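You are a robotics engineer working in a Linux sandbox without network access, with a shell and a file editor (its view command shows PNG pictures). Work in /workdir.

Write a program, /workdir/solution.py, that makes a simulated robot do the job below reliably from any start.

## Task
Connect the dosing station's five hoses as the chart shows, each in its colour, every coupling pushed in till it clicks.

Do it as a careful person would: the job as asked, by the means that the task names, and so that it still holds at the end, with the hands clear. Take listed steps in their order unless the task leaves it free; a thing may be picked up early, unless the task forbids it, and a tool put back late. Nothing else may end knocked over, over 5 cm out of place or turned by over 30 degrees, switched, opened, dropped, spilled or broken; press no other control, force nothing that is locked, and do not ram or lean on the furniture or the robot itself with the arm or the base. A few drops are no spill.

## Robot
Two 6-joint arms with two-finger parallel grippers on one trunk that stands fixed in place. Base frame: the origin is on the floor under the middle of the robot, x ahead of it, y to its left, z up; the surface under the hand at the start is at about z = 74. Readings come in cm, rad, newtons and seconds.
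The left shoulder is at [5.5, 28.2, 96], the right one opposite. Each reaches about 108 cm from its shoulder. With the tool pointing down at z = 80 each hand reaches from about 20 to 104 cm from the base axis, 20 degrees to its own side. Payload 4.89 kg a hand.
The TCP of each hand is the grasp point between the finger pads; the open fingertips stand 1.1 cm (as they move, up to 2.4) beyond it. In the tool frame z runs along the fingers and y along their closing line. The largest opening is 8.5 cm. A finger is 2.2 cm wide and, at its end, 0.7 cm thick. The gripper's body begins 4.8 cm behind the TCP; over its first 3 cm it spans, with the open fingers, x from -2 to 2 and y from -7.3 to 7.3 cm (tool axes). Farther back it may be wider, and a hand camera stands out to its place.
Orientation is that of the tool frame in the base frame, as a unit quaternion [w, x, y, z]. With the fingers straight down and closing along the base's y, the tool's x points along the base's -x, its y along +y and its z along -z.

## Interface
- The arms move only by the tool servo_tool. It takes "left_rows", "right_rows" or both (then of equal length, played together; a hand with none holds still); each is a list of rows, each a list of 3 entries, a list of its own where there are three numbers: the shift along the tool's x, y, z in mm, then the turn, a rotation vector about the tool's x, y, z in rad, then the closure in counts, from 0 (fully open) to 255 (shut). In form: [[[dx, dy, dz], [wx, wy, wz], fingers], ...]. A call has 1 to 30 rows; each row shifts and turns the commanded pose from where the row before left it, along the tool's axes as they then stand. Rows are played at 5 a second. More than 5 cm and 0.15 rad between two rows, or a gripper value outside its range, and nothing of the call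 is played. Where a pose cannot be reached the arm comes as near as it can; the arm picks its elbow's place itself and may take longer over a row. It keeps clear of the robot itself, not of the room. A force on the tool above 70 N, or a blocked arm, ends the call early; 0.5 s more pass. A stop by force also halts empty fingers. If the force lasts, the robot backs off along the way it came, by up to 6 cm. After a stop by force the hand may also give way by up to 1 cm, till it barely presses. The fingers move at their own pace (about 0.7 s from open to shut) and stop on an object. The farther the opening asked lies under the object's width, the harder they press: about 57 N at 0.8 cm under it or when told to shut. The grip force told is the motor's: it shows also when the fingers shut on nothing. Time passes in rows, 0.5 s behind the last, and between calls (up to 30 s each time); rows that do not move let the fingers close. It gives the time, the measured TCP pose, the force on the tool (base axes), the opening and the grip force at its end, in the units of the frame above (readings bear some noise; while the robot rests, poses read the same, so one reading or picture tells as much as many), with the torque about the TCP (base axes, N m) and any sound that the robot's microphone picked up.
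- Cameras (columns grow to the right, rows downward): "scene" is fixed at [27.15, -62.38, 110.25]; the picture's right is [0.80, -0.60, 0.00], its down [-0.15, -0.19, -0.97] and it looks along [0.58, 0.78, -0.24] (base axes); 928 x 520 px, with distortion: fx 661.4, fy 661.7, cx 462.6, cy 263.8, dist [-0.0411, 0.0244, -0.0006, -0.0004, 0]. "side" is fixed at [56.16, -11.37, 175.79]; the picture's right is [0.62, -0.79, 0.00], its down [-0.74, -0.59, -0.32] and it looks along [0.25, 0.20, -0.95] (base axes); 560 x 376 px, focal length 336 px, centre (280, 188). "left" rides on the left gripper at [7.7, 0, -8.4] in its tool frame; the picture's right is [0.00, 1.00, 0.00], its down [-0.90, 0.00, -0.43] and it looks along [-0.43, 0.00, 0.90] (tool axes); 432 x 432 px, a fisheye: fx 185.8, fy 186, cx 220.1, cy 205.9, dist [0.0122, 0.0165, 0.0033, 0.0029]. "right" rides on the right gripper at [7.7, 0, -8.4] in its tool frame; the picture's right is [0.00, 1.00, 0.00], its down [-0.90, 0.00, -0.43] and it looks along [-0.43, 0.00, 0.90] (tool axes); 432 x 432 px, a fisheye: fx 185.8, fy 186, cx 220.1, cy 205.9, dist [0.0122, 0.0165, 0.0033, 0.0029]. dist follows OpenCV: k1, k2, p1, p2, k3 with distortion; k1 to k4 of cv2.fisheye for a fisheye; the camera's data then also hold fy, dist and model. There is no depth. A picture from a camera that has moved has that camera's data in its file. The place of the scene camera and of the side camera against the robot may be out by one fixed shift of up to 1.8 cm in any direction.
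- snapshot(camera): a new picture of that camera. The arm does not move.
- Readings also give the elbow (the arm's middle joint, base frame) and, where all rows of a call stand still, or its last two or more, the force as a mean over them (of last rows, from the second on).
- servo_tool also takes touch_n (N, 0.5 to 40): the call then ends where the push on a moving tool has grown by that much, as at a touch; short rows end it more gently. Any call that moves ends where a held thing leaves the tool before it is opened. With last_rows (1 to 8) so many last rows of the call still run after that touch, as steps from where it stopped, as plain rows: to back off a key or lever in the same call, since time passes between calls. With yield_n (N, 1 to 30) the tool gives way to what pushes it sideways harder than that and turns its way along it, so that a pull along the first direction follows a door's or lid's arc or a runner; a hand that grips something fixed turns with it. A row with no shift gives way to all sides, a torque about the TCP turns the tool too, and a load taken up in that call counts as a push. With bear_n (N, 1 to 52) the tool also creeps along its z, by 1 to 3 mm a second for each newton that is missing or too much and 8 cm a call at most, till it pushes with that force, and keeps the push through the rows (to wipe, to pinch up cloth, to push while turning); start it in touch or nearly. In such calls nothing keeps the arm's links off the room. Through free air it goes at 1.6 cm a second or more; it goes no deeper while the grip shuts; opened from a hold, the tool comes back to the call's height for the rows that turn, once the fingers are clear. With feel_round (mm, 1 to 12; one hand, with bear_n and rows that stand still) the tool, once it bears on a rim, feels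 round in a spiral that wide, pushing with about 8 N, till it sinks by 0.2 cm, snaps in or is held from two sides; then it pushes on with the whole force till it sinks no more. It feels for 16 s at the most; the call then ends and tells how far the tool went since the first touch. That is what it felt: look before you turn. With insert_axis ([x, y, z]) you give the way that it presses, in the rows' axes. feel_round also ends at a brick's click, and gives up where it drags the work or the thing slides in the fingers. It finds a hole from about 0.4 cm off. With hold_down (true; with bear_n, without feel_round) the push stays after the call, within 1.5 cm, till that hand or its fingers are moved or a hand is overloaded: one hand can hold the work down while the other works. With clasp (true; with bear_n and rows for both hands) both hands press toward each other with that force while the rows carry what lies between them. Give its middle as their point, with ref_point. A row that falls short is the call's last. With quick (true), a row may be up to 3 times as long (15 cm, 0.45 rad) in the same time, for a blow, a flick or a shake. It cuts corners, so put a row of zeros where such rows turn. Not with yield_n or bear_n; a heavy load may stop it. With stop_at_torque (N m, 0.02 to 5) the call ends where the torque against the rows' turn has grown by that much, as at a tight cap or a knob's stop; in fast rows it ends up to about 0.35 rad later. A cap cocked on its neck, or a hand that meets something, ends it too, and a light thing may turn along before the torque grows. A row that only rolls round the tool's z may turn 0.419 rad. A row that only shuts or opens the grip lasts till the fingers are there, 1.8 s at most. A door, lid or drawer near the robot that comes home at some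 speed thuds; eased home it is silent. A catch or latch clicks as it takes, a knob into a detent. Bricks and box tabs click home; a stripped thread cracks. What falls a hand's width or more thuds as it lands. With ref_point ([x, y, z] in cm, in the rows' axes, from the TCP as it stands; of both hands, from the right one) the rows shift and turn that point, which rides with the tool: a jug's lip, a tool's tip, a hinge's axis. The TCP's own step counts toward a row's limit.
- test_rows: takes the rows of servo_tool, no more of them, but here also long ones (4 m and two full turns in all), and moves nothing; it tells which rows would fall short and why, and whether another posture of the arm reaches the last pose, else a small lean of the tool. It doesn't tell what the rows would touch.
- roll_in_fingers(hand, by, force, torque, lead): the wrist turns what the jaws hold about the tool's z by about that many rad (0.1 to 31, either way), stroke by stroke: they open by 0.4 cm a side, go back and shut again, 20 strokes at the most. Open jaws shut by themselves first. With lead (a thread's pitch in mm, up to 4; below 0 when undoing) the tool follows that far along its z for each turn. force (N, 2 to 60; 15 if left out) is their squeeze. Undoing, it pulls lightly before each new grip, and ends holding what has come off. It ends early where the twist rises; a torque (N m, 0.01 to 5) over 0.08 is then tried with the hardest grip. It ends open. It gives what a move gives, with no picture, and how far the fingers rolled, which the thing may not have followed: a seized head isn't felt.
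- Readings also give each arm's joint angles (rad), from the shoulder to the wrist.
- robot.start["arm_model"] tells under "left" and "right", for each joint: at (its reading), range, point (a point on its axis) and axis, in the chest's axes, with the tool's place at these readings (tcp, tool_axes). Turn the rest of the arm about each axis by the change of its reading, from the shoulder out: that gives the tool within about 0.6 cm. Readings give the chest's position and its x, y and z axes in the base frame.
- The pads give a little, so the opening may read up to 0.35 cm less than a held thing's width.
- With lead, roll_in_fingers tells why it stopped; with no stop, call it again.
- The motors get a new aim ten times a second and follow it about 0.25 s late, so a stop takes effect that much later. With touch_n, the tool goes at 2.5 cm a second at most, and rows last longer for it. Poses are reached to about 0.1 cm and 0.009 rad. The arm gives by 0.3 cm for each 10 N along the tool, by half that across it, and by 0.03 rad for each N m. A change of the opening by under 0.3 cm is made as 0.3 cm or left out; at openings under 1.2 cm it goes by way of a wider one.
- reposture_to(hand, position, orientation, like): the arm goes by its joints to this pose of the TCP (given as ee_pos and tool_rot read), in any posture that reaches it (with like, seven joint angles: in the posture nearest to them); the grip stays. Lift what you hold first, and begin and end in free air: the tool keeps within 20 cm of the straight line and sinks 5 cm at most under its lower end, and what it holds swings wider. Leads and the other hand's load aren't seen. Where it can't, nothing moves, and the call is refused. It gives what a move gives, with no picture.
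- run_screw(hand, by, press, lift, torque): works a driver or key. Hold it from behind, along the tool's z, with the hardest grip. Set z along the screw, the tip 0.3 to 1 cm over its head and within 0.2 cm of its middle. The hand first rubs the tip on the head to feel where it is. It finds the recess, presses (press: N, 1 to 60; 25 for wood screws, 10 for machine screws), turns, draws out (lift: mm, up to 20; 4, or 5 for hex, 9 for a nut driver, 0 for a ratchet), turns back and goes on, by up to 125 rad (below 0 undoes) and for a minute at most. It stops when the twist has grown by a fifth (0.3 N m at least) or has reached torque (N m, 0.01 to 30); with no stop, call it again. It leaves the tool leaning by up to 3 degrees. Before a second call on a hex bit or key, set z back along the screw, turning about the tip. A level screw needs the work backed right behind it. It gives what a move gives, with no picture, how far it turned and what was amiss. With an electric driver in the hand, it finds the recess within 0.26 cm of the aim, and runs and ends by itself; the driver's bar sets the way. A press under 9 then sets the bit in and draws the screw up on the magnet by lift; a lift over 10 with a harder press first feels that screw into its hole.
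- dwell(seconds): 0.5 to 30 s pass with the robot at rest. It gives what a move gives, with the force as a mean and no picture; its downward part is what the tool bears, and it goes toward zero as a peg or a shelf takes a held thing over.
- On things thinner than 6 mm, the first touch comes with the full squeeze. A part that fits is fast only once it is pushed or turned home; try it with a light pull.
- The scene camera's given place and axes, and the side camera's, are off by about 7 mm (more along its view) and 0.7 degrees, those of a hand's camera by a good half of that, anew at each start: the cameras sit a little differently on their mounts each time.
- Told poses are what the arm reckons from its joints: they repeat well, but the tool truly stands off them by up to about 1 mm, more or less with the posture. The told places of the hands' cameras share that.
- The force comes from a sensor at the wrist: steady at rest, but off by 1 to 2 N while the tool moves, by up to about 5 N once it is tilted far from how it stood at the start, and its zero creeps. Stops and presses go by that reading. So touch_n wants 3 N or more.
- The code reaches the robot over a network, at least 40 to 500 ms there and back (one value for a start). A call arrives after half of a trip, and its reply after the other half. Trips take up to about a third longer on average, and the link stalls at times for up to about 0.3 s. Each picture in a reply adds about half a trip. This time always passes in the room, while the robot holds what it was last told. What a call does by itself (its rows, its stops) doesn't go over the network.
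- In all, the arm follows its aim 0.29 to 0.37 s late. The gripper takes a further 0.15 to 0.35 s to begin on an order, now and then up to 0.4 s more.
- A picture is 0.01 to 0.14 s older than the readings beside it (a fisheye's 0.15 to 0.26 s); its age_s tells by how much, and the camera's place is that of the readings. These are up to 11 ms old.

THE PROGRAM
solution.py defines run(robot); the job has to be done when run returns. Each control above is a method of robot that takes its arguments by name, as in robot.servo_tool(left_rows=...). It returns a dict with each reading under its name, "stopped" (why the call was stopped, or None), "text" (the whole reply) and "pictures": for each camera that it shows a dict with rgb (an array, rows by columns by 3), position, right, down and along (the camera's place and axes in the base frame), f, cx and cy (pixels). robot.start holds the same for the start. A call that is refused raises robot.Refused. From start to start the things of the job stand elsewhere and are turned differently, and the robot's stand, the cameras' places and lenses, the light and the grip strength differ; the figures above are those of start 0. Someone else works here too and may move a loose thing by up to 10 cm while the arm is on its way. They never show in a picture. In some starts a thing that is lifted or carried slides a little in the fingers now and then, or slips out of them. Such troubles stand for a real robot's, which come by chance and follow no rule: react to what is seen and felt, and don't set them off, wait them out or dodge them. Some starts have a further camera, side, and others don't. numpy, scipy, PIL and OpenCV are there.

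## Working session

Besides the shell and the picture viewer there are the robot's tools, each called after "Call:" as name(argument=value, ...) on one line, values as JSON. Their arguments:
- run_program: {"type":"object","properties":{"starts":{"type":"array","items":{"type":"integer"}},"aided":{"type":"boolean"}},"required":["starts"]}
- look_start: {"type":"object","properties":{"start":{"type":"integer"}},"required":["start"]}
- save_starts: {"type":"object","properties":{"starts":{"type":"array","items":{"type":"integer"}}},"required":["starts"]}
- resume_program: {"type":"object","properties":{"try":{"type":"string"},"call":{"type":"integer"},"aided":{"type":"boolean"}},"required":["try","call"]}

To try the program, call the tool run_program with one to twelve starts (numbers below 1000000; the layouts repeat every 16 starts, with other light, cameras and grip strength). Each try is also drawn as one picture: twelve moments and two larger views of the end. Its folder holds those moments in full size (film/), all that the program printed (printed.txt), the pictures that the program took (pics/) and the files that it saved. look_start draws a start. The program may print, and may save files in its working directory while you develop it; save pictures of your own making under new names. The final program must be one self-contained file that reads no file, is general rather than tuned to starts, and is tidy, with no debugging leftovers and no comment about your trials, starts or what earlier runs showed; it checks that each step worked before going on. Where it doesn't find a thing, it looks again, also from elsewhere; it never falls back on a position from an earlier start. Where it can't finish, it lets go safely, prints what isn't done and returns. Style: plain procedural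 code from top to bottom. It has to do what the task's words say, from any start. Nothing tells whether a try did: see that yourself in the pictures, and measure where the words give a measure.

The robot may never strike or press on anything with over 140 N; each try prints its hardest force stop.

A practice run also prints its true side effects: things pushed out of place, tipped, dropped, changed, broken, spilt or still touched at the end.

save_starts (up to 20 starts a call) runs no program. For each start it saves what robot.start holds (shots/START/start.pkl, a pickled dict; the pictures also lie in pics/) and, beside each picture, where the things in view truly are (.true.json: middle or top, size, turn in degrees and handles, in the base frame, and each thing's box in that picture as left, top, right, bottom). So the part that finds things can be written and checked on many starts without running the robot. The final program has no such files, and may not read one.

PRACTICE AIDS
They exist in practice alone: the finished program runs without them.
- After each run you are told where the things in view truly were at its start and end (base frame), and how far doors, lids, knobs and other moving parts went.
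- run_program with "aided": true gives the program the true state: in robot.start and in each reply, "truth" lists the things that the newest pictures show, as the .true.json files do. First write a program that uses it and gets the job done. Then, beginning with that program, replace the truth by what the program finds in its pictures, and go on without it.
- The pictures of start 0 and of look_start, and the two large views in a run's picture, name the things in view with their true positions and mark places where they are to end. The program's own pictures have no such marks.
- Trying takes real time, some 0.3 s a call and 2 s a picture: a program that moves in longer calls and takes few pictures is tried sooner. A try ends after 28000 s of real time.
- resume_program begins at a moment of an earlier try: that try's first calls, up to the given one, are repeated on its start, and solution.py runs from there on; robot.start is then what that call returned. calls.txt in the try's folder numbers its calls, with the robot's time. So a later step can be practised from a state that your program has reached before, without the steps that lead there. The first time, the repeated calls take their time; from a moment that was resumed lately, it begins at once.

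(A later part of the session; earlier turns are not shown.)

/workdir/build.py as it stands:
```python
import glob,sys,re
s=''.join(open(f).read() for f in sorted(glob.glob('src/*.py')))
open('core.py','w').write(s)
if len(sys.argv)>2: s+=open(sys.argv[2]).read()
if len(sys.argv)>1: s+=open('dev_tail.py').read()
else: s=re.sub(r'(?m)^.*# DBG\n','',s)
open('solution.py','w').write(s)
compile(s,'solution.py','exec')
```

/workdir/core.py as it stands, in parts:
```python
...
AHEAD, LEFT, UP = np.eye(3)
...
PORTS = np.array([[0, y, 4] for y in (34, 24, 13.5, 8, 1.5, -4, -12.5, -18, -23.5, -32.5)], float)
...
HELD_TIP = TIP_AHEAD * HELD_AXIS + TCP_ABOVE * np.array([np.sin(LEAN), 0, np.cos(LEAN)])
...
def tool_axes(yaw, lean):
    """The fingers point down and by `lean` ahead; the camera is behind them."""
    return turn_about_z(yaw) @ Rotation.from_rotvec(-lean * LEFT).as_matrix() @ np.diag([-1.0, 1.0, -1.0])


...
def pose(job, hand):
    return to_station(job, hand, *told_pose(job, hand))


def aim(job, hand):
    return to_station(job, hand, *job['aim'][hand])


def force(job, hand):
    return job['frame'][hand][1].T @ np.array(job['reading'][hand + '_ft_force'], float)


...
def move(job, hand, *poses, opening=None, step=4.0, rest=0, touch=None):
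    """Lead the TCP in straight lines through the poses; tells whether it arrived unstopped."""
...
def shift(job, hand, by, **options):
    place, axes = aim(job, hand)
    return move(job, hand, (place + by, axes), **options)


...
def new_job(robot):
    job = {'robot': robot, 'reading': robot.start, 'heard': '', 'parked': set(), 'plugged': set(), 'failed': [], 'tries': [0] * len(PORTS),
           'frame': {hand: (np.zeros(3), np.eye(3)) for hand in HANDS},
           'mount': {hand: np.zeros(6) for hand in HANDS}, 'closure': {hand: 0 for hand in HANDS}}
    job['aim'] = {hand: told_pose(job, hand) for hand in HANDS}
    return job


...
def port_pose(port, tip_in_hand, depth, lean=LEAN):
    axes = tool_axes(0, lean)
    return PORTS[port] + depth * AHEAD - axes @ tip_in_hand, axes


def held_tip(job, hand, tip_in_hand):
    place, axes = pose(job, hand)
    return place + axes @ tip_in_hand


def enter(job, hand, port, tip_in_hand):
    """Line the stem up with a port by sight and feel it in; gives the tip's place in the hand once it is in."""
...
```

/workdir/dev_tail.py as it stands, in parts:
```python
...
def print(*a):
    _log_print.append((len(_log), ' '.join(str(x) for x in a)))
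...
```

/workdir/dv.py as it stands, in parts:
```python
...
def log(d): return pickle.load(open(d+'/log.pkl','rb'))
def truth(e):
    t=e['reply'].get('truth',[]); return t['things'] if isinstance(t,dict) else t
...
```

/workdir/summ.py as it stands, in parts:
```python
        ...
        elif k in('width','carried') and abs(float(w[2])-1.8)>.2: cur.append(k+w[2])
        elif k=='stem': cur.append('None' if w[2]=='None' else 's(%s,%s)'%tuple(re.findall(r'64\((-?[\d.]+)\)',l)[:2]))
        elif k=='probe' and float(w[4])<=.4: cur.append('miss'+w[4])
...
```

View /workdir/v/a.png

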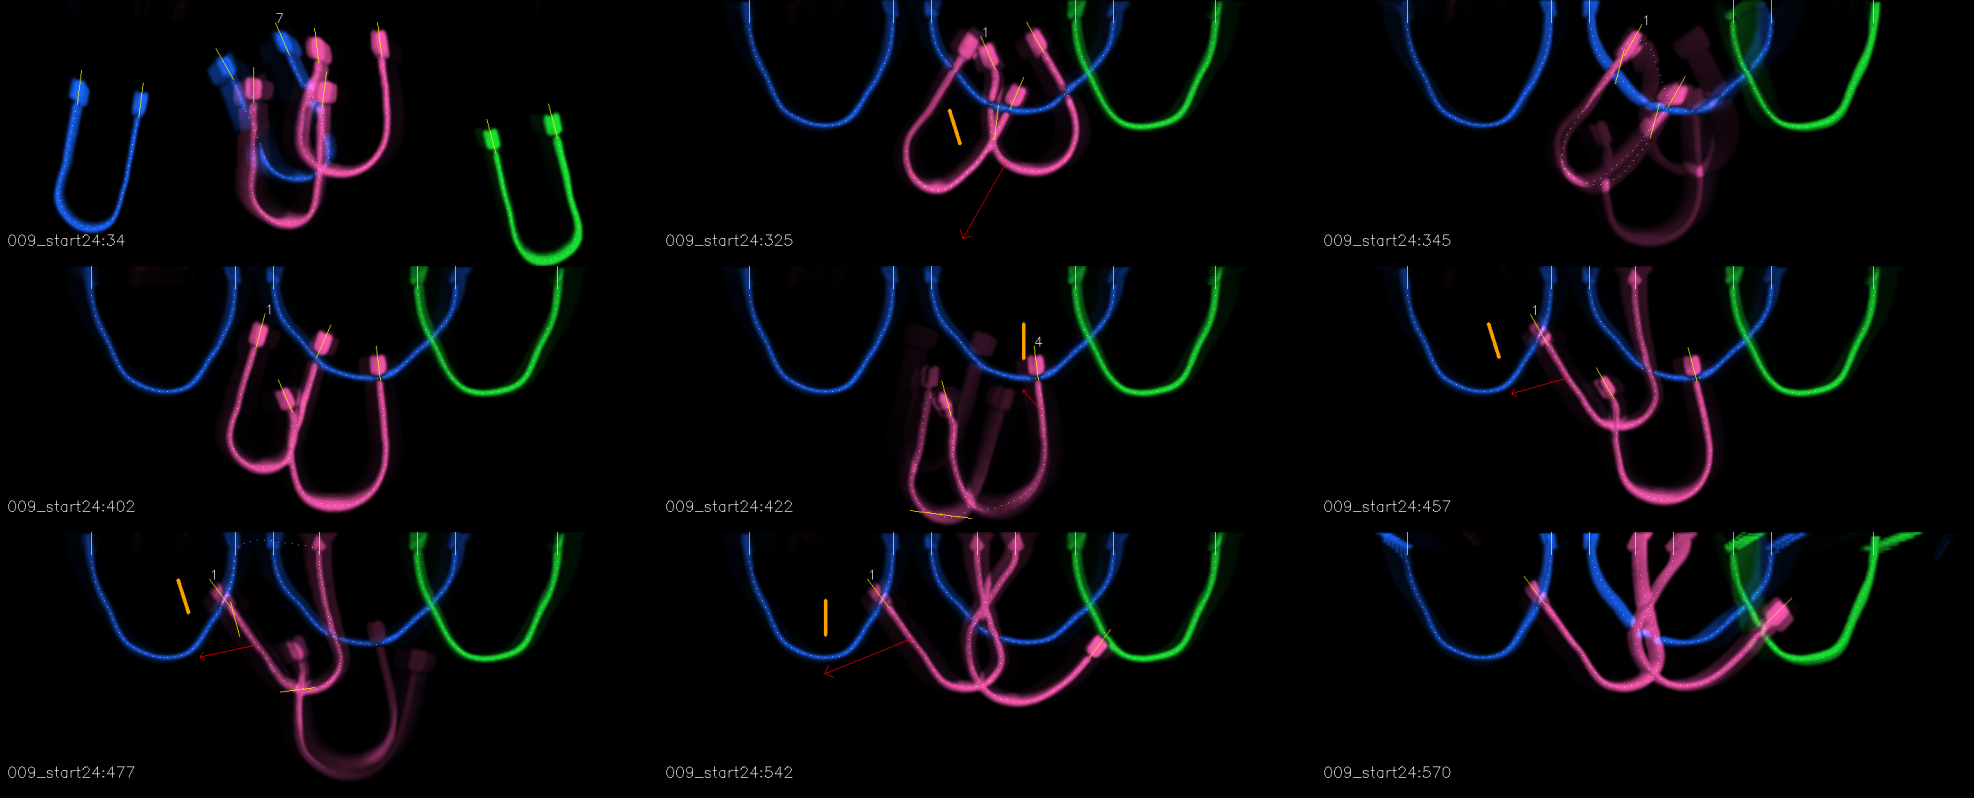

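```bash
cd /workdir && cat > tr.sh <<'E'
#!/bin/bash
# tr.sh run from to
awk -v a=$2 -v b=$3 '$1>=a && $1<=b' runs/$1/trace.txt | sed 's/np.float64//g; s/  */ /g' | grep -v -E "${4:-^[0-9]+ (edges|ports)}" | cut -c1-230
E
chmod +x tr.sh; ./tr.sh 009_start30 423 470 "edges|ports|seen"; echo; ./tr.sh 009_start24 194 240 "edges|ports|seen"
```

```text
423 next blue [-13.2 4.1 0.9] 45.0 3
429 fit [-0.15 0.11 0. ] [-13.4 4.16 0.9 ] [45.8 0.8] 0.14
431 short -0.0 False
432 width 1.8
433 carried 1.8 [ 0. -1.2 -0.4]
437 stem ((0.0), (-0.5)) [-0.73 -0.03 -0.01]
439 probe 0 0 0.83 [ 7.5 1.3 -2. ] True
439 push -1.07 [ 7.5 2.4 -1.6] 
440 push -1.08 [ 1.8 -0.9 -0.1] 
441 push -1.07 [-4.3 -1.1 1.2] 
442 push -1.06 [-8.6 -2.4 1.9] 
443 push -0.98 [-13.1 -2.5 0.5] 
444 push -0.94 [-18.2 -3.2 1.7] 
445 push -0.93 [-21.5 -3. 2. ] 
446 push -0.84 [-26.9 -3.1 1.8] 
447 push -0.83 [-27.2 -3.1 0.3] 
448 push -0.82 [-26.6 -2.8 -1.7] 
449 push -0.82 [-27.6 -3. 1.3] 
450 push -0.83 [-28. -3.5 3.1] 
451 push -0.82 [-28.1 -6. 1.8] 
452 push -0.82 [-25.2 -2.1 1. ] 
453 push -0.8 [-31.2 -1.3 0.1] 
454 push -0.79 [-30.7 -3.8 -1.2] 
455 stuck [ 2. 2.6 -4.6]
459 push -1.91 [0. 0. 0.] 
460 push -1.75 [-0.2 0.3 0. ] 
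461 push -1.51 [-0.3 0.2 -0.4] 
462 push -1.32 [-0.6 -0.1 -0.4] 
463 push -1.1 [-1.8 0.9 -0.6] 
464 push -1.06 [-7.5 0.3 -0.2] 
465 push -1.07 [-13.2 -0.5 0.2] 
466 push -1.06 [-17.2 -1.9 0.4] 
467 push -1.04 [-23.2 -1.9 0. ] 
468 push -0.96 [-28.3 -3.6 0.4] 
469 push -0.94 [-34. -5.7 1.5] 
470 push -0.92 [-37.9 -3.6 0.6] 

194 next green [-15.1 -31.2 0.9] 15.0 9
199 fit [-0.08 0.01 0. ] [-15.17 -31.23 0.9 ] [13.9 -1.1] 0.15
201 short 0.05 False
202 width 1.8
203 carried 1.8 [-0.6 0.4 0.5]
207 stem ((0.03), (0.0)) [-0.84 -0.08 -0.02]
210 probe 0 0 0.88 [-9.5 -0.4 0.3] False
210 push -1.02 [-9.2 -0.8 -0.9] 
211 push -0.9 [-12.6 -0.8 0.5] 
212 push -0.89 [-15.7 -1.1 1.2] 
213 push -0.85 [-21.8 -0.5 2. ] 
214 push -0.75 [-26.4 -0.2 1.3] 
215 push -0.75 [-24.4 -0.2 -1.3] 
216 push -0.67 [-29.8 -2.2 -0.3] 
217 push -0.66 [-27.4 -2.1 -2.4] 
218 push -0.66 [-27.8 -0.4 1.2] 
219 push -0.66 [-29.8 -2.8 5.1] 
220 push -0.65 [-29.3 -4.9 1.4] 
221 push -0.64 [-30. 1.2 1.3] 
222 push -0.64 [-28. -2.1 -0.6] 
223 stuck [-1.1 0.8 -4.6]
226 push -1.95 [0. 0. 0.] 
227 push -1.76 [ 0.3 -0.5 0.9] 
228 push -1.57 [-0.2 -0.1 0.7] 
229 push -1.34 [-0.1 -0.6 0.8] 
230 push -1.16 [-0.9 -0.5 0.3] 
231 push -0.98 [-2. 0.1 0.2] 
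232 push -0.93 [-7. 0.1 0.8] 
233 push -0.9 [-9.4 -0.7 -0.1] 
234 push -0.87 [-14.7 -0.7 0.6] 
235 push -0.82 [-20.4 0.2 1.5] 
236 push -0.06 [-6.8 4.5 10.9] 
237 push 0.1 [-4. 0.6 2.4] 
238 stuck [-0.5 -0.1 3.2]
```

```bash
cd /workdir && ./tr.sh 009_start30 471 540 "edges|ports|seen"; echo; ./tr.sh 009_start24 239 256 "edges|ports|seen"; grep -c eased runs/009*/trace.txt; grep -c stuck runs/009*/trace.txt; grep -h -B1 eased runs/009*/trace.txt | grep push | sed 's/  */ /g' | cut -d' ' -f3- | head -80 | awk '{printf "%s | ", $0} NR%4==0{print ""}' | sed 's/heard: //g'
```

```text
471 push -0.89 [-44.4 -3.4 1. ] 
472 push -0.87 [-48.5 -4.3 1.3] 
473 push -0.85 [-54. -4.2 1.3] 
474 push -0.84 [-54.1 -3.9 -0.1] 
475 push -0.82 [-53.4 -3.5 -1.5] 
476 push -0.82 [-54.5 -4. 1.4] 
477 push -0.82 [-54.7 -4.3 2.7] 
478 push -0.81 [-51.7 -5. -0.1] 
479 push -0.8 [-58. -5.2 0.8] 
480 push -0.79 [-57.4 1.6 0.1] 
481 push -0.79 [-57.4 -0.9 -1.4] 
482 stuck [-0.7 5.4 -4.9]
500 next blue [-8.9 10.2 0.9] 15.0 3
506 fit [-0.21 0.19 0. ] [-9.1 10.34 0.9 ] [17.9 2.9] 0.2
509 short -0.04 False
510 width 1.8
511 carried 1.8 [-0.5 -1. -0.3]
515 stem ((-0.27), (-6.0)) [-0.79 -0.1 -0.08]
517 probe 0 0 0.88 [ 7.7 0.4 -1.8] True
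517 push -1.02 [ 8. 1.4 -1.7] 
518 push -1.02 [ 2. -1.2 1.4] 
519 push -1.01 [-4.2 -1.6 0.9] 
520 push -0.99 [-9.7 -1.7 1.5] 
521 push -0.87 [-11. -1.9 2.1] 
522 push -0.83 [-15.4 -1.6 1. ] 
523 push -0.81 [-21.7 -3.2 1.5] 
524 push -0.71 [-25.1 -2.6 1.2] 
525 push -0.67 [-30.3 -3.3 1.1] 
526 push -0.63 [-29.2 -1.9 -0.1] 
527 push -0.63 [-26.4 -2.3 -2.1] 
528 push -0.63 [-27.5 -3.1 0.8] 
529 push -0.64 [-30.1 -2. 3. ] 
530 push -0.63 [-29.7 -4.3 1.8] 
531 push -0.63 [-27. -0.1 1.3] 
532 push -0.62 [-26.8 -2.3 -0.3] 
533 stuck [ 2.9 3.3 -4.2]
537 push -1.85 [0. 0. 0.] 
538 push -1.65 [ 0.2 0. -0.3] 
539 push -1.43 [0.4 0.3 0. ] 
540 push -1.25 [ 0.2 0. -0.4] 

runs/009_start24/trace.txt:8
runs/009_start25/trace.txt:10
runs/009_start26/trace.txt:10
runs/009_start27/trace.txt:10
runs/009_start28/trace.txt:7
runs/009_start29/trace.txt:10
runs/009_start30/trace.txt:10
runs/009_start31/trace.txt:10
runs/009_start24/trace.txt:4
runs/009_start25/trace.txt:4
runs/009_start26/trace.txt:2
runs/009_start27/trace.txt:3
runs/009_start28/trace.txt:4
runs/009_start29/trace.txt:2
runs/009_start30/trace.txt:4
runs/009_start31/trace.txt:4
-0.46 [-34.6 3.3 1.4] snap | -0.37 [-19.9 -0.7 -1.5] snap | -0.44 [-15.8 0.5 0.3] snap | -0.48 [-21.4 0.5 1.1] snap | 
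-0.24 [-20.8 -0.6 0.1] snap | -0.43 [-17.7 -1.1 1.1] snap | -0.37 [-20.3 -0. -0.4] snap | -0.41 [-45. 5. 2.8] snap | 
-0.38 [-19.9 0.2 -1.7] snap | -0.43 [-21.8 -0.8 -0.1] snap | -0.45 [-25.8 2.2 4.2] snap | -0.45 [-16. 0.7 0.6] snap | 
0.92 [-9.1 -0.8 9.2] snap | -0.41 [-22.5 0.2 -0.6] snap | -0.34 [-19.5 0.2 0.7] snap | -0.51 [-29.6 -0.1 -1. ] snap | 
-0.47 [-30.8 2. 0.9] snap | -0.33 [-17.5 0.2 -0.3] snap | -0.53 [-31.8 0.9 -0.2] snap | -0.53 [-14.1 0.5 -1. ] snap | 
-0.35 [-21.8 0.7 0.7] snap | -0.55 [-31. -0.3 0.9] snap | -0.37 [-25.7 -2.3 0.7] snap | -0.45 [-17.3 -0.4 1.7] snap | 
-0.33 [-18.5 1.5 0.3] snap | -0.69 [-17.3 0.1 -0.3] snap | -0.02 [-16.2 1.5 -0.4] snap | -0.04 [-24. 0.4 -2.5] snap | 
-0.4 [-47.4 -0.2 -2.7] snap | -0.46 [-17.1 0.8 0.3] snap | -0.46 [-17.4 -1.3 -0.3] snap | -0.53 [-26.5 -1.1 0.5] snap | 
-0.34 [-24.2 1.6 -2.1] snap | -0.49 [-33.2 -0.1 1.1] snap | -0.29 [-22.4 -2.1 1.7] snap | -0.43 [-21. -0.6 1. ] snap | 
-0.36 [-22.2 0.2 0.8] snap | -0.37 [-16.2 1.9 0.6] snap | -0.37 [-19.6 -0.3 0.5] snap | -0.4 [-16.4 -1.6 -0.4] snap | 
-0.42 [-20.6 -1. 1.9] snap | -0.56 [-24.4 -0.7 0. ] snap | -0.45 [-30.9 0.6 2. ] snap | -0.42 [-16.4 1.4 -1.8] snap | 
-0.42 [-16.6 0.2 -0.8] snap | -0.33 [-18.3 -1.6 -3.3] snap | -0.37 [-22.5 -1. 0.1] snap | -0.46 [-16.9 -0.9 0.9] snap | 
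-0.24 [-20. -0.7 0.3] snap | -0.26 [-19.3 0.4 1.2] snap | -0.46 [-21.2 1.2 -0.3] snap | -0.48 [-23.7 -0.7 -0.7] snap | 
-0.35 [-22.4 -0. 1. ] snap | -0.55 [-24. 0.9 1.2] snap | -0.39 [-20.8 -1. -1.2] snap | -0.42 [-23.2 -1.4 0.7] snap | 
-0.3 [-17.6 0.3 0.3] snap | -0.48 [-20.9 -2.2 1.7] snap | -0.3 [-24.5 -0.8 0.2] snap | -0.46 [-17. -1.1 0.6] snap | 
-0.48 [-26.6 -1.1 -0.5] snap | -0.31 [-23.6 0.9 -1.7] snap | -0.36 [-19.5 -0.2 0.1] snap | -0.52 [-32.7 -1.4 0.7] snap | 
-0.35 [-20.3 -0.4 0.7] snap | -0.54 [-22.9 0.4 -0.1] snap | -0.33 [-20.6 0.2 1.7] snap | -0.43 [-16.9 -0.3 0.3] snap | 
-0.48 [-27.6 0.7 -0.2] snap | -0.41 [-17.1 1.1 -0.3] snap | -0.33 [-24.1 1.7 -0.4] snap | -0.33 [-19.2 -3.2 -0.2] snap | 
-0.52 [-26.6 -0.7 -0.3] snap | -0.44 [-15.4 -0. 1.4] snap | -0.4 [-22.7 -0.3 0.3] snap | 
```

```bash
cd /workdir && cat > pushes.py <<'E'
from dv import *
import sys,re
from scipy.spatial.transform import Rotation as Rot
for d in sorted(sum([glob.glob(a) for a in sys.argv[1:]],[])):
    L=log(d);T=[l.split(None,2) for l in open(d+'/trace.txt') if len(l.split())>2]
    port=None;seq=[]
    for c,k,r in T:
        c=int(c)
        if k=='next': port=int(r.split()[-1]);yaw=r.split()[-2];n=0
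        if k=='stem': stem=re.findall(r'64\((-?[\d.]+)\)',r)[:2]
        if k=='push': seq.append((c,r))
        if k in('stuck','eased'):
            n+=1
            if k=='stuck' or n>1:
                c0,r0=seq[-1];e=L[c0-1];h=[q for q in e['kw'] if q.endswith('rows')][0][:-5]
                j=max(range(len(seq)),key=lambda i:-float(seq[i][1].split('[')[1].split()[0]))
                print(d[9:],seq[0][0],c,h[0],'p%d'%port,'yaw',yaw,'stem',*stem,n,k,'last',r0.split()[0],'max',re.sub(' +',' ',seq[j][1].strip()),'w',e['reply'][h+'_width'])
            seq=[]
E
python3 pushes.py 'runs/009*'
```

```text
start24 50 64 l p7 yaw 22.0 stem 0.06 -0.5 1 stuck last -0.47 max -0.54 [-30.7 3.4 3.1] w 1.8
start24 68 82 l p7 yaw 22.0 stem 0.06 -0.5 2 eased last -0.46 max -0.89 [-40.6 2.8 1.8] w 1.33
start24 210 223 r p9 yaw 15.0 stem 0.03 0.0 1 stuck last -0.64 max -0.64 [-30. 1.2 1.3] w 1.8
start24 226 238 r p9 yaw 15.0 stem 0.03 0.0 2 stuck last 0.1 max -0.82 [-20.4 0.2 1.5] w 1.36
start24 495 511 l p5 yaw 22.0 stem 0.06 0.0 1 stuck last -0.63 max -0.69 [-28.3 1.8 0.6] w 1.8
start24 515 531 l p5 yaw 22.0 stem 0.06 0.0 2 eased last -0.41 max -0.83 [-49.7 2.1 1.7] w 1.28
start25 115 128 l p1 yaw -30.0 stem 0.09 -1.0 1 stuck last -0.67 max -0.77 [-28.9 -0.5 0.7] w 1.8
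start25 132 144 l p1 yaw -30.0 stem 0.09 -1.0 2 eased last -0.45 max -0.84 [-28.2 -0.9 6.9] w 1.12
start25 205 218 l p0 yaw 22.0 stem 0.03 -1.0 1 stuck last -0.54 max -0.67 [-30.4 -0.4 1.9] w 1.8
start25 221 241 l p0 yaw 22.0 stem 0.03 -1.0 2 eased last 0.92 max -0.72 [-56.8 -0.5 2.9] w 1.4
start25 358 374 r p6 yaw 15.0 stem 0.12 -0.5 1 stuck last -0.69 max -0.7 [-28.7 -2.1 2.5] w 1.76
start25 378 391 r p6 yaw 15.0 stem 0.12 -0.5 2 eased last -0.51 max -0.91 [-36.1 -2.5 1.5] w 1.27
start25 439 452 l p5 yaw 0.0 stem 0.09 -1.0 1 stuck last -0.67 max -0.69 [-30.9 3.8 1.2] w 1.8
start25 456 469 l p5 yaw 0.0 stem 0.09 -1.0 2 eased last -0.47 max -0.47 [-30.8 2. 0.9] heard: snap w 1.24
start26 50 62 l p0 yaw 0.0 stem 0.15 -0.5 1 stuck last -0.73 max -0.75 [-28.6 -1.6 0.2] w 1.79
start26 66 79 l p0 yaw 0.0 stem 0.15 -0.5 2 eased last -0.53 max -0.94 [-35.2 0.9 1.2] w 1.28
start26 194 210 r p9 yaw 0.0 stem 0.03 -1.0 1 stuck last -0.77 max -0.78 [-30.5 1. 0.8] w 1.79
start26 213 226 r p9 yaw 0.0 stem 0.03 -1.0 2 eased last -0.55 max -0.96 [-39. -1.2 1.5] w 1.25
start27 50 62 l p1 yaw 0.0 stem 0.09 -0.5 1 stuck last -0.72 max -0.74 [-29.6 2.7 2.6] w 1.8
start27 65 82 l p1 yaw 0.0 stem 0.09 -0.5 2 eased last -0.4 max -0.71 [-59.4 0.9 1.3] w 1.4
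start27 175 188 r p8 yaw -30.0 stem 0.12 -0.5 1 stuck last -0.7 max -0.72 [-32.5 -1.3 3.8] w 1.76
start27 192 204 r p8 yaw -30.0 stem 0.12 -0.5 2 eased last -0.53 max -0.89 [-31.4 -1.7 1.2] w 1.24
start27 267 279 l p0 yaw 30.0 stem -0.09 0.0 1 stuck last -0.78 max -0.8 [-31.2 1.2 3.9] w 1.76
start27 282 295 l p0 yaw 30.0 stem -0.09 0.0 2 eased last -0.49 max -0.89 [-38.5 0.2 1.7] w 1.24
start28 57 71 r p9 yaw 0.0 stem 0.09 -0.5 1 stuck last -0.91 max -0.92 [-31.2 -2.9 1.8] w 1.8
start28 75 87 r p9 yaw 0.0 stem 0.09 -0.5 2 stuck last 0.18 max -0.97 [-25. -1.1 2. ] w 0.0
start28 282 295 r p5 yaw 75.0 stem -0.06 -1.5 1 stuck last -0.67 max -0.69 [-32.5 -2.1 1. ] w 1.8
start28 298 310 r p5 yaw 75.0 stem -0.06 -1.5 2 eased last -0.56 max -0.82 [-25.4 -0.7 1.4] w 1.23
start28 344 358 l p1 yaw -30.0 stem 0.18 -1.5 1 stuck last -1.04 max -1.06 [-28.5 2.4 3. ] w 1.8
start28 361 374 l p1 yaw -30.0 stem 0.18 -1.5 2 eased last -0.45 max -0.84 [-36.7 3.4 2. ] w 1.35
start29 256 269 l p2 yaw -30.0 stem 0.12 -1.0 1 stuck last -0.71 max -0.74 [-32.5 4.9 1.3] w 1.8
start29 273 285 l p2 yaw -30.0 stem 0.12 -1.0 2 eased last -0.48 max -0.87 [-27.7 1.7 0.6] w 1.22
start29 375 390 l p3 yaw 0.0 stem 0.09 -1.0 1 stuck last -0.83 max -0.89 [-31.8 2.9 4.6] w 1.8
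start29 394 406 l p3 yaw 0.0 stem 0.09 -1.0 2 eased last -0.55 max -0.55 [-24. 0.9 1.2] heard: snap w 1.19
start30 262 275 r p6 yaw -7.0 stem -0.09 -5.5 1 stuck last -0.53 max -0.54 [-30.7 -3.6 1.1] w 1.76
start30 279 291 r p6 yaw -7.0 stem -0.09 -5.5 2 eased last -0.48 max -0.85 [-31. -1.9 1.1] w 1.28
start30 439 455 r p3 yaw 45.0 stem 0.0 -0.5 1 stuck last -0.79 max -0.8 [-31.2 -1.3 0.1] w 1.8
start30 459 482 r p3 yaw 45.0 stem 0.0 -0.5 2 stuck last -0.79 max -0.8 [-58. -5.2 0.8] w 1.32
start30 517 533 r p3 yaw 15.0 stem -0.27 -6.0 1 stuck last -0.62 max -0.67 [-30.3 -3.3 1.1] w 1.8
start30 537 550 r p3 yaw 15.0 stem -0.27 -6.0 2 eased last -0.52 max -0.93 [-38.2 -2.5 0.4] w 1.23
start31 156 172 l p4 yaw -30.0 stem 0.03 -1.0 1 stuck last -0.78 max -0.8 [-32.9 3.2 4. ] w 1.76
start31 176 189 l p4 yaw -30.0 stem 0.03 -1.0 2 eased last -0.48 max -0.89 [-35.2 1.7 1. ] w 1.24
start31 323 335 r p9 yaw -60.0 stem 0.15 -0.5 1 stuck last -0.74 max -0.76 [-28.4 -0.8 3.1] w 1.76
start31 338 361 r p9 yaw -60.0 stem 0.15 -0.5 2 stuck last -0.76 max -0.77 [-57.5 -1. 4.6] w 1.36
start31 396 408 r p9 yaw -53.0 stem 0.03 -1.0 1 stuck last -0.66 max -0.68 [-29.5 -0.3 2.6] w 1.8
start31 411 423 r p9 yaw -53.0 stem 0.03 -1.0 2 eased last -0.52 max -0.94 [-32.3 -1.1 1. ] w 1.24
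```

```bash
cd /workdir && python3 - <<'E'
from dv import *
L=log('runs/008_start0')
for e in L[30:60]:
    t=truth(e)
    if t: print([x for x in t if 'coupling' in x['name']][:2]);break
L=log('runs/009_start27')
for i in range(45,84):
    e=L[i];r=e['reply']
    if e['name']=='servo_tool':
        p=np.array(r['left_ee_pos'])-e['frame']['left'][0];w,x,y,z=r['left_tool_rot']
        R=core.Rotation.from_quat([x,y,z,w]).as_matrix();R0=e['frame']['left'][1]@core.tool_axes(0,core.LEAN)
        print(i+1,p.round(2),np.degrees(core.Rotation.from_matrix(R@R0.T).as_rotvec()).round(1),r['left_ft_force'],r['left_moment'],r['left_width'],r['left_grasp_force'])
print(L[60]['reply']['text'])
E
head -3 runs/009_start27/calls.txt
```

```text
[{'name': 'blue coupling', 'centre': [77.4, 35.5, 74.9], 'size': [1.8, 1.8, 4.2], 'yaw': -61.0, 'tilt': 90, 'foot_top_z': [74.0, 75.8]}, {'name': 'blue coupling', 'centre': [81.8, 27.7, 74.9], 'size': [1.8, 1.8, 4.2], 'yaw': -61.0, 'tilt': 90, 'foot_top_z': [74.0, 75.8]}]
46 [-4.63 23.96  5.99] [0.2 0.  0.1] [0.4, -1.7, 0.7] [0.18, 0.13, 0.13] 1.8 50.6
47 [-4.64 23.97  6.01] [0.1 0.  0.1] [0.5, -1.5, 0.7] [0.14, 0.15, 0.11] 1.8 50.9
49 [-4.37 23.98  5.98] [0.2 0.  0.1] [0.8, -1.4, 1.1] [0.12, 0.19, 0.1] 1.8 51.3
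50 [-3.01 24.03  5.95] [0.3 0.6 0.3] [-10.5, 1.2, 1.6] [0.06, 0.31, 0.14] 1.8 50.9
51 [-2.94 24.06  5.97] [0.2 0.9 0.1] [-16.4, 0.7, 2.8] [0.1, 0.38, 0.15] 1.8 50.6
52 [-2.92 24.05  5.99] [0.3 1.2 0.3] [-19.3, 2.0, 2.2] [0.1, 0.53, 0.16] 1.8 50.6
53 [-2.84 24.06  5.99] [0.2 1.3 0.1] [-24.2, 0.2, 1.7] [0.09, 0.57, 0.11] 1.8 51.3
54 [-2.75 24.04  5.99] [0.3 1.7 0.2] [-28.4, 1.8, 2.0] [0.05, 0.79, 0.11] 1.8 51.0
55 [-2.74 24.03  6.  ] [0.3 1.8 0.2] [-28.4, 1.6, 0.5] [0.07, 0.8, 0.12] 1.8 51.1
56 [-2.73 24.04  6.01] [0.3 2.  0.3] [-28.1, 1.6, -0.9] [0.07, 0.79, 0.13] 1.8 50.5
57 [-2.73 24.03  6.02] [0.2 1.9 0.1] [-28.5, 1.5, 0.6] [0.09, 0.82, 0.14] 1.8 50.4
58 [-2.73 24.03  5.99] [0.3 1.7 0.2] [-29.5, 1.7, 3.3] [0.07, 0.77, 0.14] 1.8 50.6
59 [-2.72 24.05  5.99] [0.1 1.8 0. ] [-27.3, -1.3, 0.6] [0.08, 0.8, 0.07] 1.8 50.9
60 [-2.72 24.03  6.  ] [0.3 1.8 0.3] [-26.7, 2.4, 0.5] [0.12, 0.81, 0.19] 1.8 51.2
61 [-2.71 24.04  6.01] [0.2 1.8 0.1] [-25.1, 0.0, -1.4] [0.11, 0.82, 0.13] 1.8 50.7
62 [-2.76 24.06  6.04] [0.1 0.4 0.1] [-1.8, -0.4, -5.1] [0.1, 0.27, 0.11] 1.8 50.0
63 [-2.76 24.06  6.04] [0.1 0.4 0.1] [0.5, -1.0, 0.8] [0.09, 0.14, 0.08] 2.65 0.0
64 [-5.87 23.98  5.76] [-0.1  0.   0.1] [0.6, -0.7, 1.5] [0.05, 0.17, 0.07] 2.65 0.2
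65 [-5.88 23.97  5.75] [ 0.4 -0.2  0.1] [0.6, -0.7, 1.5] [0.06, 0.17, 0.07] 1.24 0.1
66 [-5.7  24.02  5.75] [ 0.4 -0.2  0.1] [0.6, -0.5, 1.4] [0.03, 0.17, 0.05] 1.24 0.2
67 [-5.49 23.99  5.87] [ 0.4 -0.2  0.1] [0.4, -1.2, 0.5] [0.11, 0.09, 0.08] 1.24 0.0
68 [-5.28 24.03  5.78] [ 0.4 -0.2  0.1] [0.7, -0.9, 1.6] [0.08, 0.2, 0.07] 1.24 0.1
69 [-5.08 24.02  5.86] [ 0.4 -0.2  0.1] [0.6, -1.3, 1.6] [0.13, 0.18, 0.1] 1.24 0.0
70 [-4.99 23.97  5.9 ] [ 0.4 -0.1  0.1] [-3.5, -1.2, 1.9] [0.07, 0.23, 0.09] 1.24 0.0
71 [-4.97 23.96  5.89] [0.3 0.2 0.2] [-6.6, -0.3, 2.2] [0.05, 0.27, 0.09] 1.24 0.1
72 [-4.91 23.97  5.89] [0.4 0.5 0.3] [-13.1, -0.2, 1.3] [0.13, 0.37, 0.22] 1.28 1.2
73 [-4.89 23.97  5.9 ] [0.4 0.8 0.4] [-18.6, 0.2, 2.3] [0.03, 0.45, 0.21] 1.31 4.9
74 [-4.86 24.01  5.9 ] [0.4 1.1 0.3] [-26.5, 0.1, 3.0] [0.09, 0.57, 0.22] 1.31 5.8
75 [-4.83 24.07  5.89] [0.4 1.3 0.4] [-32.0, 2.2, 4.6] [0.14, 0.66, 0.36] 1.37 6.3
76 [-4.82 24.08  5.9 ] [0.3 1.6 0.4] [-35.4, 1.5, 3.4] [0.11, 0.79, 0.37] 1.37 6.6
77 [-4.8  24.08  5.91] [0.3 1.9 0.5] [-39.9, 1.1, 2.2] [0.07, 0.86, 0.4] 1.37 6.2
78 [-4.78 24.07  5.93] [0.2 2.2 0.6] [-46.5, 1.5, 3.0] [0.09, 0.99, 0.48] 1.37 6.1
79 [-4.72 24.06  5.96] [0.2 2.5 0.6] [-50.9, 1.3, 3.3] [0.09, 1.07, 0.5] 1.4 6.5
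80 [-4.68 24.06  6.  ] [0.2 2.9 0.7] [-58.8, 0.3, 2.8] [0.07, 1.22, 0.56] 1.4 6.3
81 [-4.37 24.02  6.  ] [0.2 2.5 0.7] [-46.8, -0.8, -1.2] [0.13, 0.99, 0.53] 1.4 5.1
82 [-4.55 24.1   6.24] [ 0.  -0.1 -0.1] [-1.6, -1.8, -0.7] [0.07, 0.19, 0.08] 1.24 0.0
83 [-4.51 24.14  6.32] [ 0.2 -0.3 -0.1] [1.0, -1.3, 1.1] [0.14, 0.2, 0.1] 3.24 0.1
84 [-6.75 24.09 21.08] [ 0.2 -0.3 -0.1] [1.6, -1.1, 1.4] [0.11, 0.31, 0.07] 3.24 0.1
t: 106.6
left_ee_pos: [86.77, 29.92, 80.15]
left_tool_rot: [0.201, 0.0, 0.98, 0.002]
left_ft_force: [-25.1, 0.0, -1.4]
left_moment: [0.11, 0.82, 0.13]
left_width: 1.8
left_grasp_force: 50.7
left_joint angles: [-0.017, 0.855, 0.0, 1.422, 2.681, 1.569, -0.017]
left_elbow: [38.09, 41.8, 123.9]
right_ee_pos: [52.01, -43.93, 100.06]
right_tool_rot: [0.001, 0.001, 1.0, 0.001]
right_ft_force: [0.4, 0.3, -0.5]
right_moment: [-0.05, 0.05, -0.02]
right_width: 8.51
right_grasp_force: 0.1
right_joint angles: [-0.339, -0.058, 0.0, 2.0, 1.943, 1.569, -0.337]
right_elbow: [3.91, -40.52, 138.42]
left joints allow a turn about the tool's z of: [2.967, -2.967]
chest position: [-0.06, -0.01, 95.99]
chest axes: [[1.0, 0.0, 0.0005], [0.0, 1.0, 0.0], [-0.0005, 0.0, 1.0]]
1 2.6 s servo_tool
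2 5.4 s servo_tool
3 5.7 s snapshot
```

```bash
cd /workdir && cat > pushes2.py <<'E'
from dv import *
import sys,re
out=[]
for d in sorted(sum([glob.glob(a) for a in sys.argv[1:]],[])):
    L=log(d);T=[l.split(None,2) for l in open(d+'/trace.txt') if len(l.split())>2]
    seq=[]
    for c,k,r in T:
        c=int(c)
        if k=='next': port=int(r.split()[-1]);n=0
        if k=='stem': stem=[float(q) for q in re.findall(r'64\((-?[\d.]+)\)',r)[:2]];cs=c
        if k=='push': seq.append(c)
        if k in('stuck','eased'):
            n+=1
            if n==1:
                h=[q for q in L[c-1]['kw'] if q.endswith('rows')][0][:-5]
                g=lambda i,q:np.array(L[i-1]['reply'][h+'_'+q])
                Z=[cs-3,cs-2,cs-1]
                F0=np.mean([g(i,'ft_force') for i in Z],0);M0=np.mean([g(i,'moment') for i in Z],0)
                P=L[c-1]['frame'][h][0]+core.PORTS[port]+[.5,0,0]
                rows=[]
                for i in seq:
                    F=g(i,'ft_force')-F0;M=g(i,'moment')-M0+np.cross((g(i,'ee_pos')-P)/100,F)
                    rows.append(np.r_[F,M])
                rows=np.array(rows);pre=rows[:-1] if k=='eased' else rows
                out.append((k,-pre[:,0].min(),pre[-3:].mean(0),stem,d[9:],port,h[0]))
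            seq=[]
for o in sorted(out,key=lambda o:(o[0],o[1])): print(o[0][0],'%.0f'%o[1],o[2][1:3].round(1),o[2][4:].round(2),o[3],*o[4:])
E
python3 pushes2.py 'runs/009*' | sed 's/  */ /g;s/start//' | paste - - 
```

```text
e 15 [0.3 0.4] [0.04 0.02] [0.18, -1.0] 31 8 r	e 16 [0.9 1.4] [-0.01 -0.04] [0.03, 0.0] 25 4 l
e 16 [-0.6 0.8] [ 0.02 -0.02] [0.06, -0.5] 24 0 l	e 16 [1.6 1. ] [-0.07 0. ] [0.03, -1.5] 26 2 l
e 16 [-1.1 1.2] [0.02 0.03] [0.0, 0.0] 24 6 r	e 17 [-0.5 0.2] [-0.04 0.01] [0.09, -1.0] 31 1 l
e 17 [2.2 0.6] [0.02 0.02] [0.06, -0.5] 27 4 l	e 17 [-1.7 1.4] [0.19 0.03] [0.09, -0.5] 28 7 r
e 17 [2.9 1.3] [-0.03 0.04] [0.03, -0.5] 27 3 l	e 18 [-2.2 1.7] [-0.04 -0. ] [0.0, -1.0] 30 5 r
e 19 [1.6 0. ] [ 0.09 -0.05] [-0.51, -12.5] 26 5 l	e 19 [0.9 0. ] [-0.01 0.01] [0.03, -1.0] 31 0 l
e 19 [-0.6 0.6] [-0. -0.01] [0.15, -0.5] 30 9 r	e 19 [-1.7 1.4] [ 0.04 -0.01] [0.09, -1.0] 29 8 r
e 19 [0.1 0.2] [-0.03 0.06] [0.0, -1.5] 31 7 r	e 20 [ 1.9 -0.1] [-0.03 0.04] [0.15, 0.0] 26 3 l
e 20 [-2. 1.8] [-0.04 0.05] [-0.03, -1.0] 28 6 r	e 20 [1.1 0.6] [-0.1 -0. ] [0.06, -0.5] 26 4 l
e 20 [-1.6 0.9] [-0.03 -0.01] [0.06, -0.5] 30 7 r	e 20 [-0.7 1.6] [-0.07 -0.01] [0.15, -0.5] 26 8 r
e 21 [-0.5 0.7] [ 0.02 -0.01] [0.21, -0.5] 24 4 l	e 21 [-0.1 1.3] [0.07 0.01] [0.03, 0.0] 25 8 r
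e 21 [-1.2 1.1] [-0.02 -0.01] [0.06, -1.0] 29 6 r	e 22 [2.2 1. ] [-0. -0.02] [-0.06, -0.5] 31 2 l
e 22 [-1. 0.5] [-0.04 0.06] [0.09, -0.5] 27 9 r	e 22 [-1.7 0.6] [-0.03 -0.01] [0.12, 3.0] 29 5 r
e 22 [0.6 1.4] [-0.05 -0.05] [0.0, 1.0] 30 1 l	e 22 [3.6 2. ] [0.04 0.03] [0.06, -0.5] 28 4 l
e 22 [-0.5 1.5] [ 0.04 -0.03] [0.09, -1.0] 24 2 l	e 22 [-1.1 1.1] [-0.02 0.02] [0.0, -4.0] 30 8 r
e 22 [1.3 0.8] [-0. 0.] [0.15, -1.0] 25 2 l	e 22 [-0. 1.4] [-0.07 -0.01] [0.03, -2.0] 26 7 l
e 22 [-1.3 1.7] [ 0.03 -0.06] [0.0, -1.0] 27 5 r	e 23 [-1. 0.7] [-0.01 -0.06] [0.03, 2.5] 28 8 r
e 23 [0.2 1. ] [-0.02 -0.04] [0.12, -0.5] 30 0 l	e 23 [1. 0.5] [-0.05 0.04] [0.03, -1.5] 25 3 l
e 23 [-1.7 1.1] [0.01 0.01] [0.03, -1.0] 27 7 r	e 24 [-1.7 1. ] [0.1 0.05] [0.06, -1.0] 24 9 r
e 24 [1.2 1. ] [-0.06 -0.02] [-0.03, -0.5] 29 0 l	e 24 [0. 0.9] [-0.04 -0.04] [0.06, 0.0] 24 3 l
e 24 [2.9 1.2] [0.11 0.01] [0.06, -1.5] 29 4 l	e 25 [-0.7 1.3] [0.06 0.01] [0.12, -0.5] 31 5 r
e 25 [-0.2 1.3] [0.03 0.01] [0.03, 0.0] 25 7 r	e 26 [-1.9 1.5] [-0.05 0.01] [-0.03, -1.0] 29 7 r
e 26 [0.3 1.1] [ 0.01 -0.01] [0.03, 0.0] 25 9 r	e 26 [ 1.8 -0.4] [ 0.04 -0.03] [0.03, 0.0] 30 2 l
e 26 [0.1 0.2] [ 0.07 -0.06] [-0.33, -10.5] 26 1 l	e 27 [-0.2 -1.2] [-0. -0.03] [0.15, -1.0] 28 9 r
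e 27 [ 2.4 -0.2] [-0.01 -0.07] [0.0, -3.0] 27 2 l	e 28 [-1.4 1.4] [ 0.03 -0. ] [0.09, 0.0] 29 9 r
e 29 [ 1. -0.3] [-0.06 0.04] [0.06, -1.0] 31 3 l	e 30 [-1.7 1.1] [-0.05 -0.02] [0.06, -1.0] 27 6 r
e 30 [ 1.3 -1.2] [-0.13 -0.06] [0.06, -1.0] 29 1 l	e 30 [-2.2 1.1] [-0.1 -0. ] [0.06, -1.0] 26 6 r
e 31 [-0.9 1.2] [0.01 0.05] [0.09, -1.0] 31 6 r	e 32 [-2.5 -0.7] [-0.03 -0.03] [0.03, -1.0] 30 4 r
s 28 [ 2.7 -0. ] [ 0.03 -0.05] [0.06, 0.0] 24 5 l	s 28 [-1.1 1.2] [-0.01 0.02] [0.15, -0.5] 31 9 r
s 28 [ 1.2 -0.4] [0.01 0. ] [0.15, -0.5] 26 0 l	s 29 [1.1 0.8] [ 0. -0.01] [0.18, -1.5] 28 1 l
s 29 [-1.5 0.8] [ 0.08 -0. ] [0.12, -0.5] 25 6 r	s 29 [ 1.5 -0.7] [ 0.02 -0.01] [0.09, -1.0] 25 1 l
s 29 [-0.3 -0.3] [-0.04 0.02] [0.03, -1.0] 31 9 r	s 30 [ 1.8 -0.8] [ 0.13 -0.03] [0.09, -0.5] 27 1 l
s 30 [-1.5 1.2] [0.01 0.01] [0.03, 0.0] 24 9 r	s 30 [-2.2 1.2] [ 0.04 -0.02] [-0.27, -6.0] 30 3 r
s 30 [-0.9 -0. ] [0.1 0.03] [0.03, -1.0] 26 9 r	s 31 [0.4 0.4] [-0.05 -0.01] [0.03, -1.0] 25 0 l
s 31 [ 2.4 -1.3] [ 0.09 -0.04] [0.06, -0.5] 24 7 l	s 31 [1.9 0. ] [-0.02 -0.02] [0.09, -1.0] 25 5 l
s 31 [-1.6 0.5] [-0.09 0.03] [-0.09, -5.5] 30 6 r	s 31 [-1.4 1.4] [0.09 0.02] [0.09, -0.5] 28 9 r
s 31 [-2.3 -0.4] [-0.07 -0.03] [0.0, -0.5] 30 3 r	s 31 [0.5 0.1] [-0.01 0.05] [-0.09, 0.0] 27 0 l
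s 32 [-1.5 1. ] [0.15 0.01] [-0.06, -1.5] 28 5 r	s 32 [ 2.4 -0.1] [-0.1 0.04] [0.12, -1.0] 29 2 l
s 32 [-2. 1.3] [ 0.09 -0.02] [0.12, -0.5] 27 8 r	s 33 [ 0.7 -0.3] [-0.04 0.01] [0.09, -1.0] 29 3 l
s 33 [1.8 0.8] [ 0.03 -0.03] [0.03, -1.0] 31 4 l	
```

```bash
cd /workdir && cat > mkres.py <<'E'
# mkres.py run call body.py -> exp.py with job state restored
import sys;from dv import *
d,c,body=sys.argv[1],int(sys.argv[2]),sys.argv[3]
L=log('runs/'+d);e=L[c-1];cl={'left':0,'right':0}
for q in L[:c]:
    if q['name']=='servo_tool':
        for h in cl:
            if h+'_rows' in q['kw']: cl[h]=q['kw'][h+'_rows'][-1][2];last=h
s='''
def restore(robot):
    job = new_job(robot)
    job['frame'] = {h: (np.array(a), np.array(b)) for h, (a, b) in %r.items()}
    job['mount'] = {h: np.array(a) for h, a in %r.items()}
    job['closure'] = %r; job['plugged'] = %r; job['parked'] = {%r}
    return job
LINKS = %r
'''%({h:(a.tolist(),b.tolist()) for h,(a,b) in e['frame'].items()},{h:a.tolist() for h,a in e['mount'].items()},cl,set(e['plugged']),'left' if last=='right' else 'right',LINKS)
open('exp.py','w').write(s+open(body).read())
E
cat > b1.py <<'E'
def state(job, hand):
    r = job['robot'].snapshot(camera=hand); t = r.get('truth', []); t = t['things'] if isinstance(t, dict) else t
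    o, R = job['frame'][hand]; p = pose(job, hand)[0]
    c = min((c for c in t if 'coupling' in c['name']), key=lambda c: np.linalg.norm(np.array(c['centre']) - o - p))
    return (np.array(c['centre']) - o).round(1), c['yaw'], c['tilt'], c['foot_top_z']
def run(robot):
    job = restore(robot); hand = 'left'; port = 1; tih = HELD_TIP.copy()
    for pitch, yaw in ((0, 0), (2, 0), (-2, 0), (0, 2), (0, -2), (4, 0), (-4, 0), (0, 0)):
        move(job, hand, port_pose(port, tih, -2.2), step=1.0, rest=3)
        zero = force(job, hand)
        t = enter(job, hand, port, tih)
        if t is None: break
        place, axes = pose(job, hand); tip = place + axes @ t
        R = Rotation.from_rotvec(np.radians([0, -pitch, yaw])).as_matrix()
        place, axes = aim(job, hand); P = PORTS[port] + 0.4 * AHEAD
        move(job, hand, (P + R @ (place - P), R @ axes), rest=2)
        out = []
        for _ in range(25):
            f = force(job, hand) - zero
            out.append('%.2f:%.0f,%.0f,%.0f' % (held_tip(job, hand, t)[0], *f))
            if 'snap' in job['heard'] or f[0] < -33: break
            shift(job, hand, np.array([0.12, 0.012 * f[1], 0.02 * f[2] + 0.01]), rest=1)
        print('TRIAL', pitch, yaw, job['heard'], ' '.join(out), state(job, hand))
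        out = []
        for _ in range(14):
            shift(job, hand, -0.3 * AHEAD, rest=1); f = force(job, hand) - zero
            out.append('%.2f:%.0f' % (held_tip(job, hand, t)[0], f[0]))
            if held_tip(job, hand, t)[0] < -0.5: break
        s = state(job, hand)
        print('PULL', ' '.join(out), s, held_tip(job, hand, t)[0].round(2))
        if s[0][0] + 2.1 > -0.2: break
        tih = t + pose(job, hand)[1].T @ AHEAD * (s[0][0] + 2.1 - held_tip(job, hand, t)[0])
E
python3 mkres.py 009_start27 47 b1.py && python3 build.py dev exp.py
```

```text
(no output)
```

Call:
resume_program(try="009_start27", call=47, aided=true)

```text
start 27: the program ran to its end; ended at 319 s after 168 calls; force stops 0; side effects: ds pink hose1 a is still touched; picture: runs/010_start27/film.png
truly, at the start (base frame, cm): blue hose middle [64.2, 32.0, 74.5]; blue coupling middle [77.1, 29.6, 74.9], turned -121.0 degrees; blue coupling middle [72.6, 22.1, 74.9], turned -119.0 degrees; pink hose middle [72.2, 20.0, 74.4]; pink coupling middle [84.3, 24.9, 74.9], turned -88.0 degrees; pink coupling middle [84.7, 15.9, 74.9], turned -88.0 degrees; blue hose middle [67.5, 9.7, 74.4]; blue coupling middle [80.7, 10.1, 74.9], turned -108.0 degrees; blue coupling middle [77.9, 1.6, 74.9], turned -108.0 degrees; pink hose middle [67.6, -13.1, 74.4]; pink coupling middle [76.7, -3.7, 74.9], turned -64.0 degrees; pink coupling middle [80.6, -11.8, 74.9], turned -64.0 degrees; green hose middle [73.0, -26.2, 74.4]; green coupling middle [85.4, -21.7, 74.9], turned -90.0 degrees; green coupling middle [85.3, -30.7, 74.9], turned -90.0 degrees
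truly, at the end (base frame, cm): blue hose middle [64.9, 34.0, 74.6]; blue coupling middle [77.1, 29.7, 74.9], turned -128.0 degrees; blue coupling middle [72.2, 23.2, 75.0], turned -127.0 degrees; pink hose middle [74.6, 24.2, 75.8]; pink coupling middle [86.6, 29.9, 78.3], turned -91.0 degrees; pink coupling middle [86.4, 16.1, 74.9], turned -105.0 degrees; blue hose middle [67.5, 9.7, 74.4]; blue coupling middle [80.7, 10.1, 74.9], turned -108.0 degrees; blue coupling middle [77.9, 1.6, 74.9], turned -108.0 degrees; pink hose middle [67.6, -13.1, 74.4]; pink coupling middle [76.7, -3.7, 74.9], turned -64.0 degrees; pink coupling middle [80.6, -11.8, 74.9], turned -64.0 degrees; green hose middle [73.0, -26.2, 74.4]; green coupling middle [85.4, -21.7, 74.9], turned -90.0 degrees; green coupling middle [85.3, -30.7, 74.9], turned -90.0 degrees
stem (np.float64(-0.24), np.float64(-15.5)) [-0.84 -0.01  0.06] | real s 281
```

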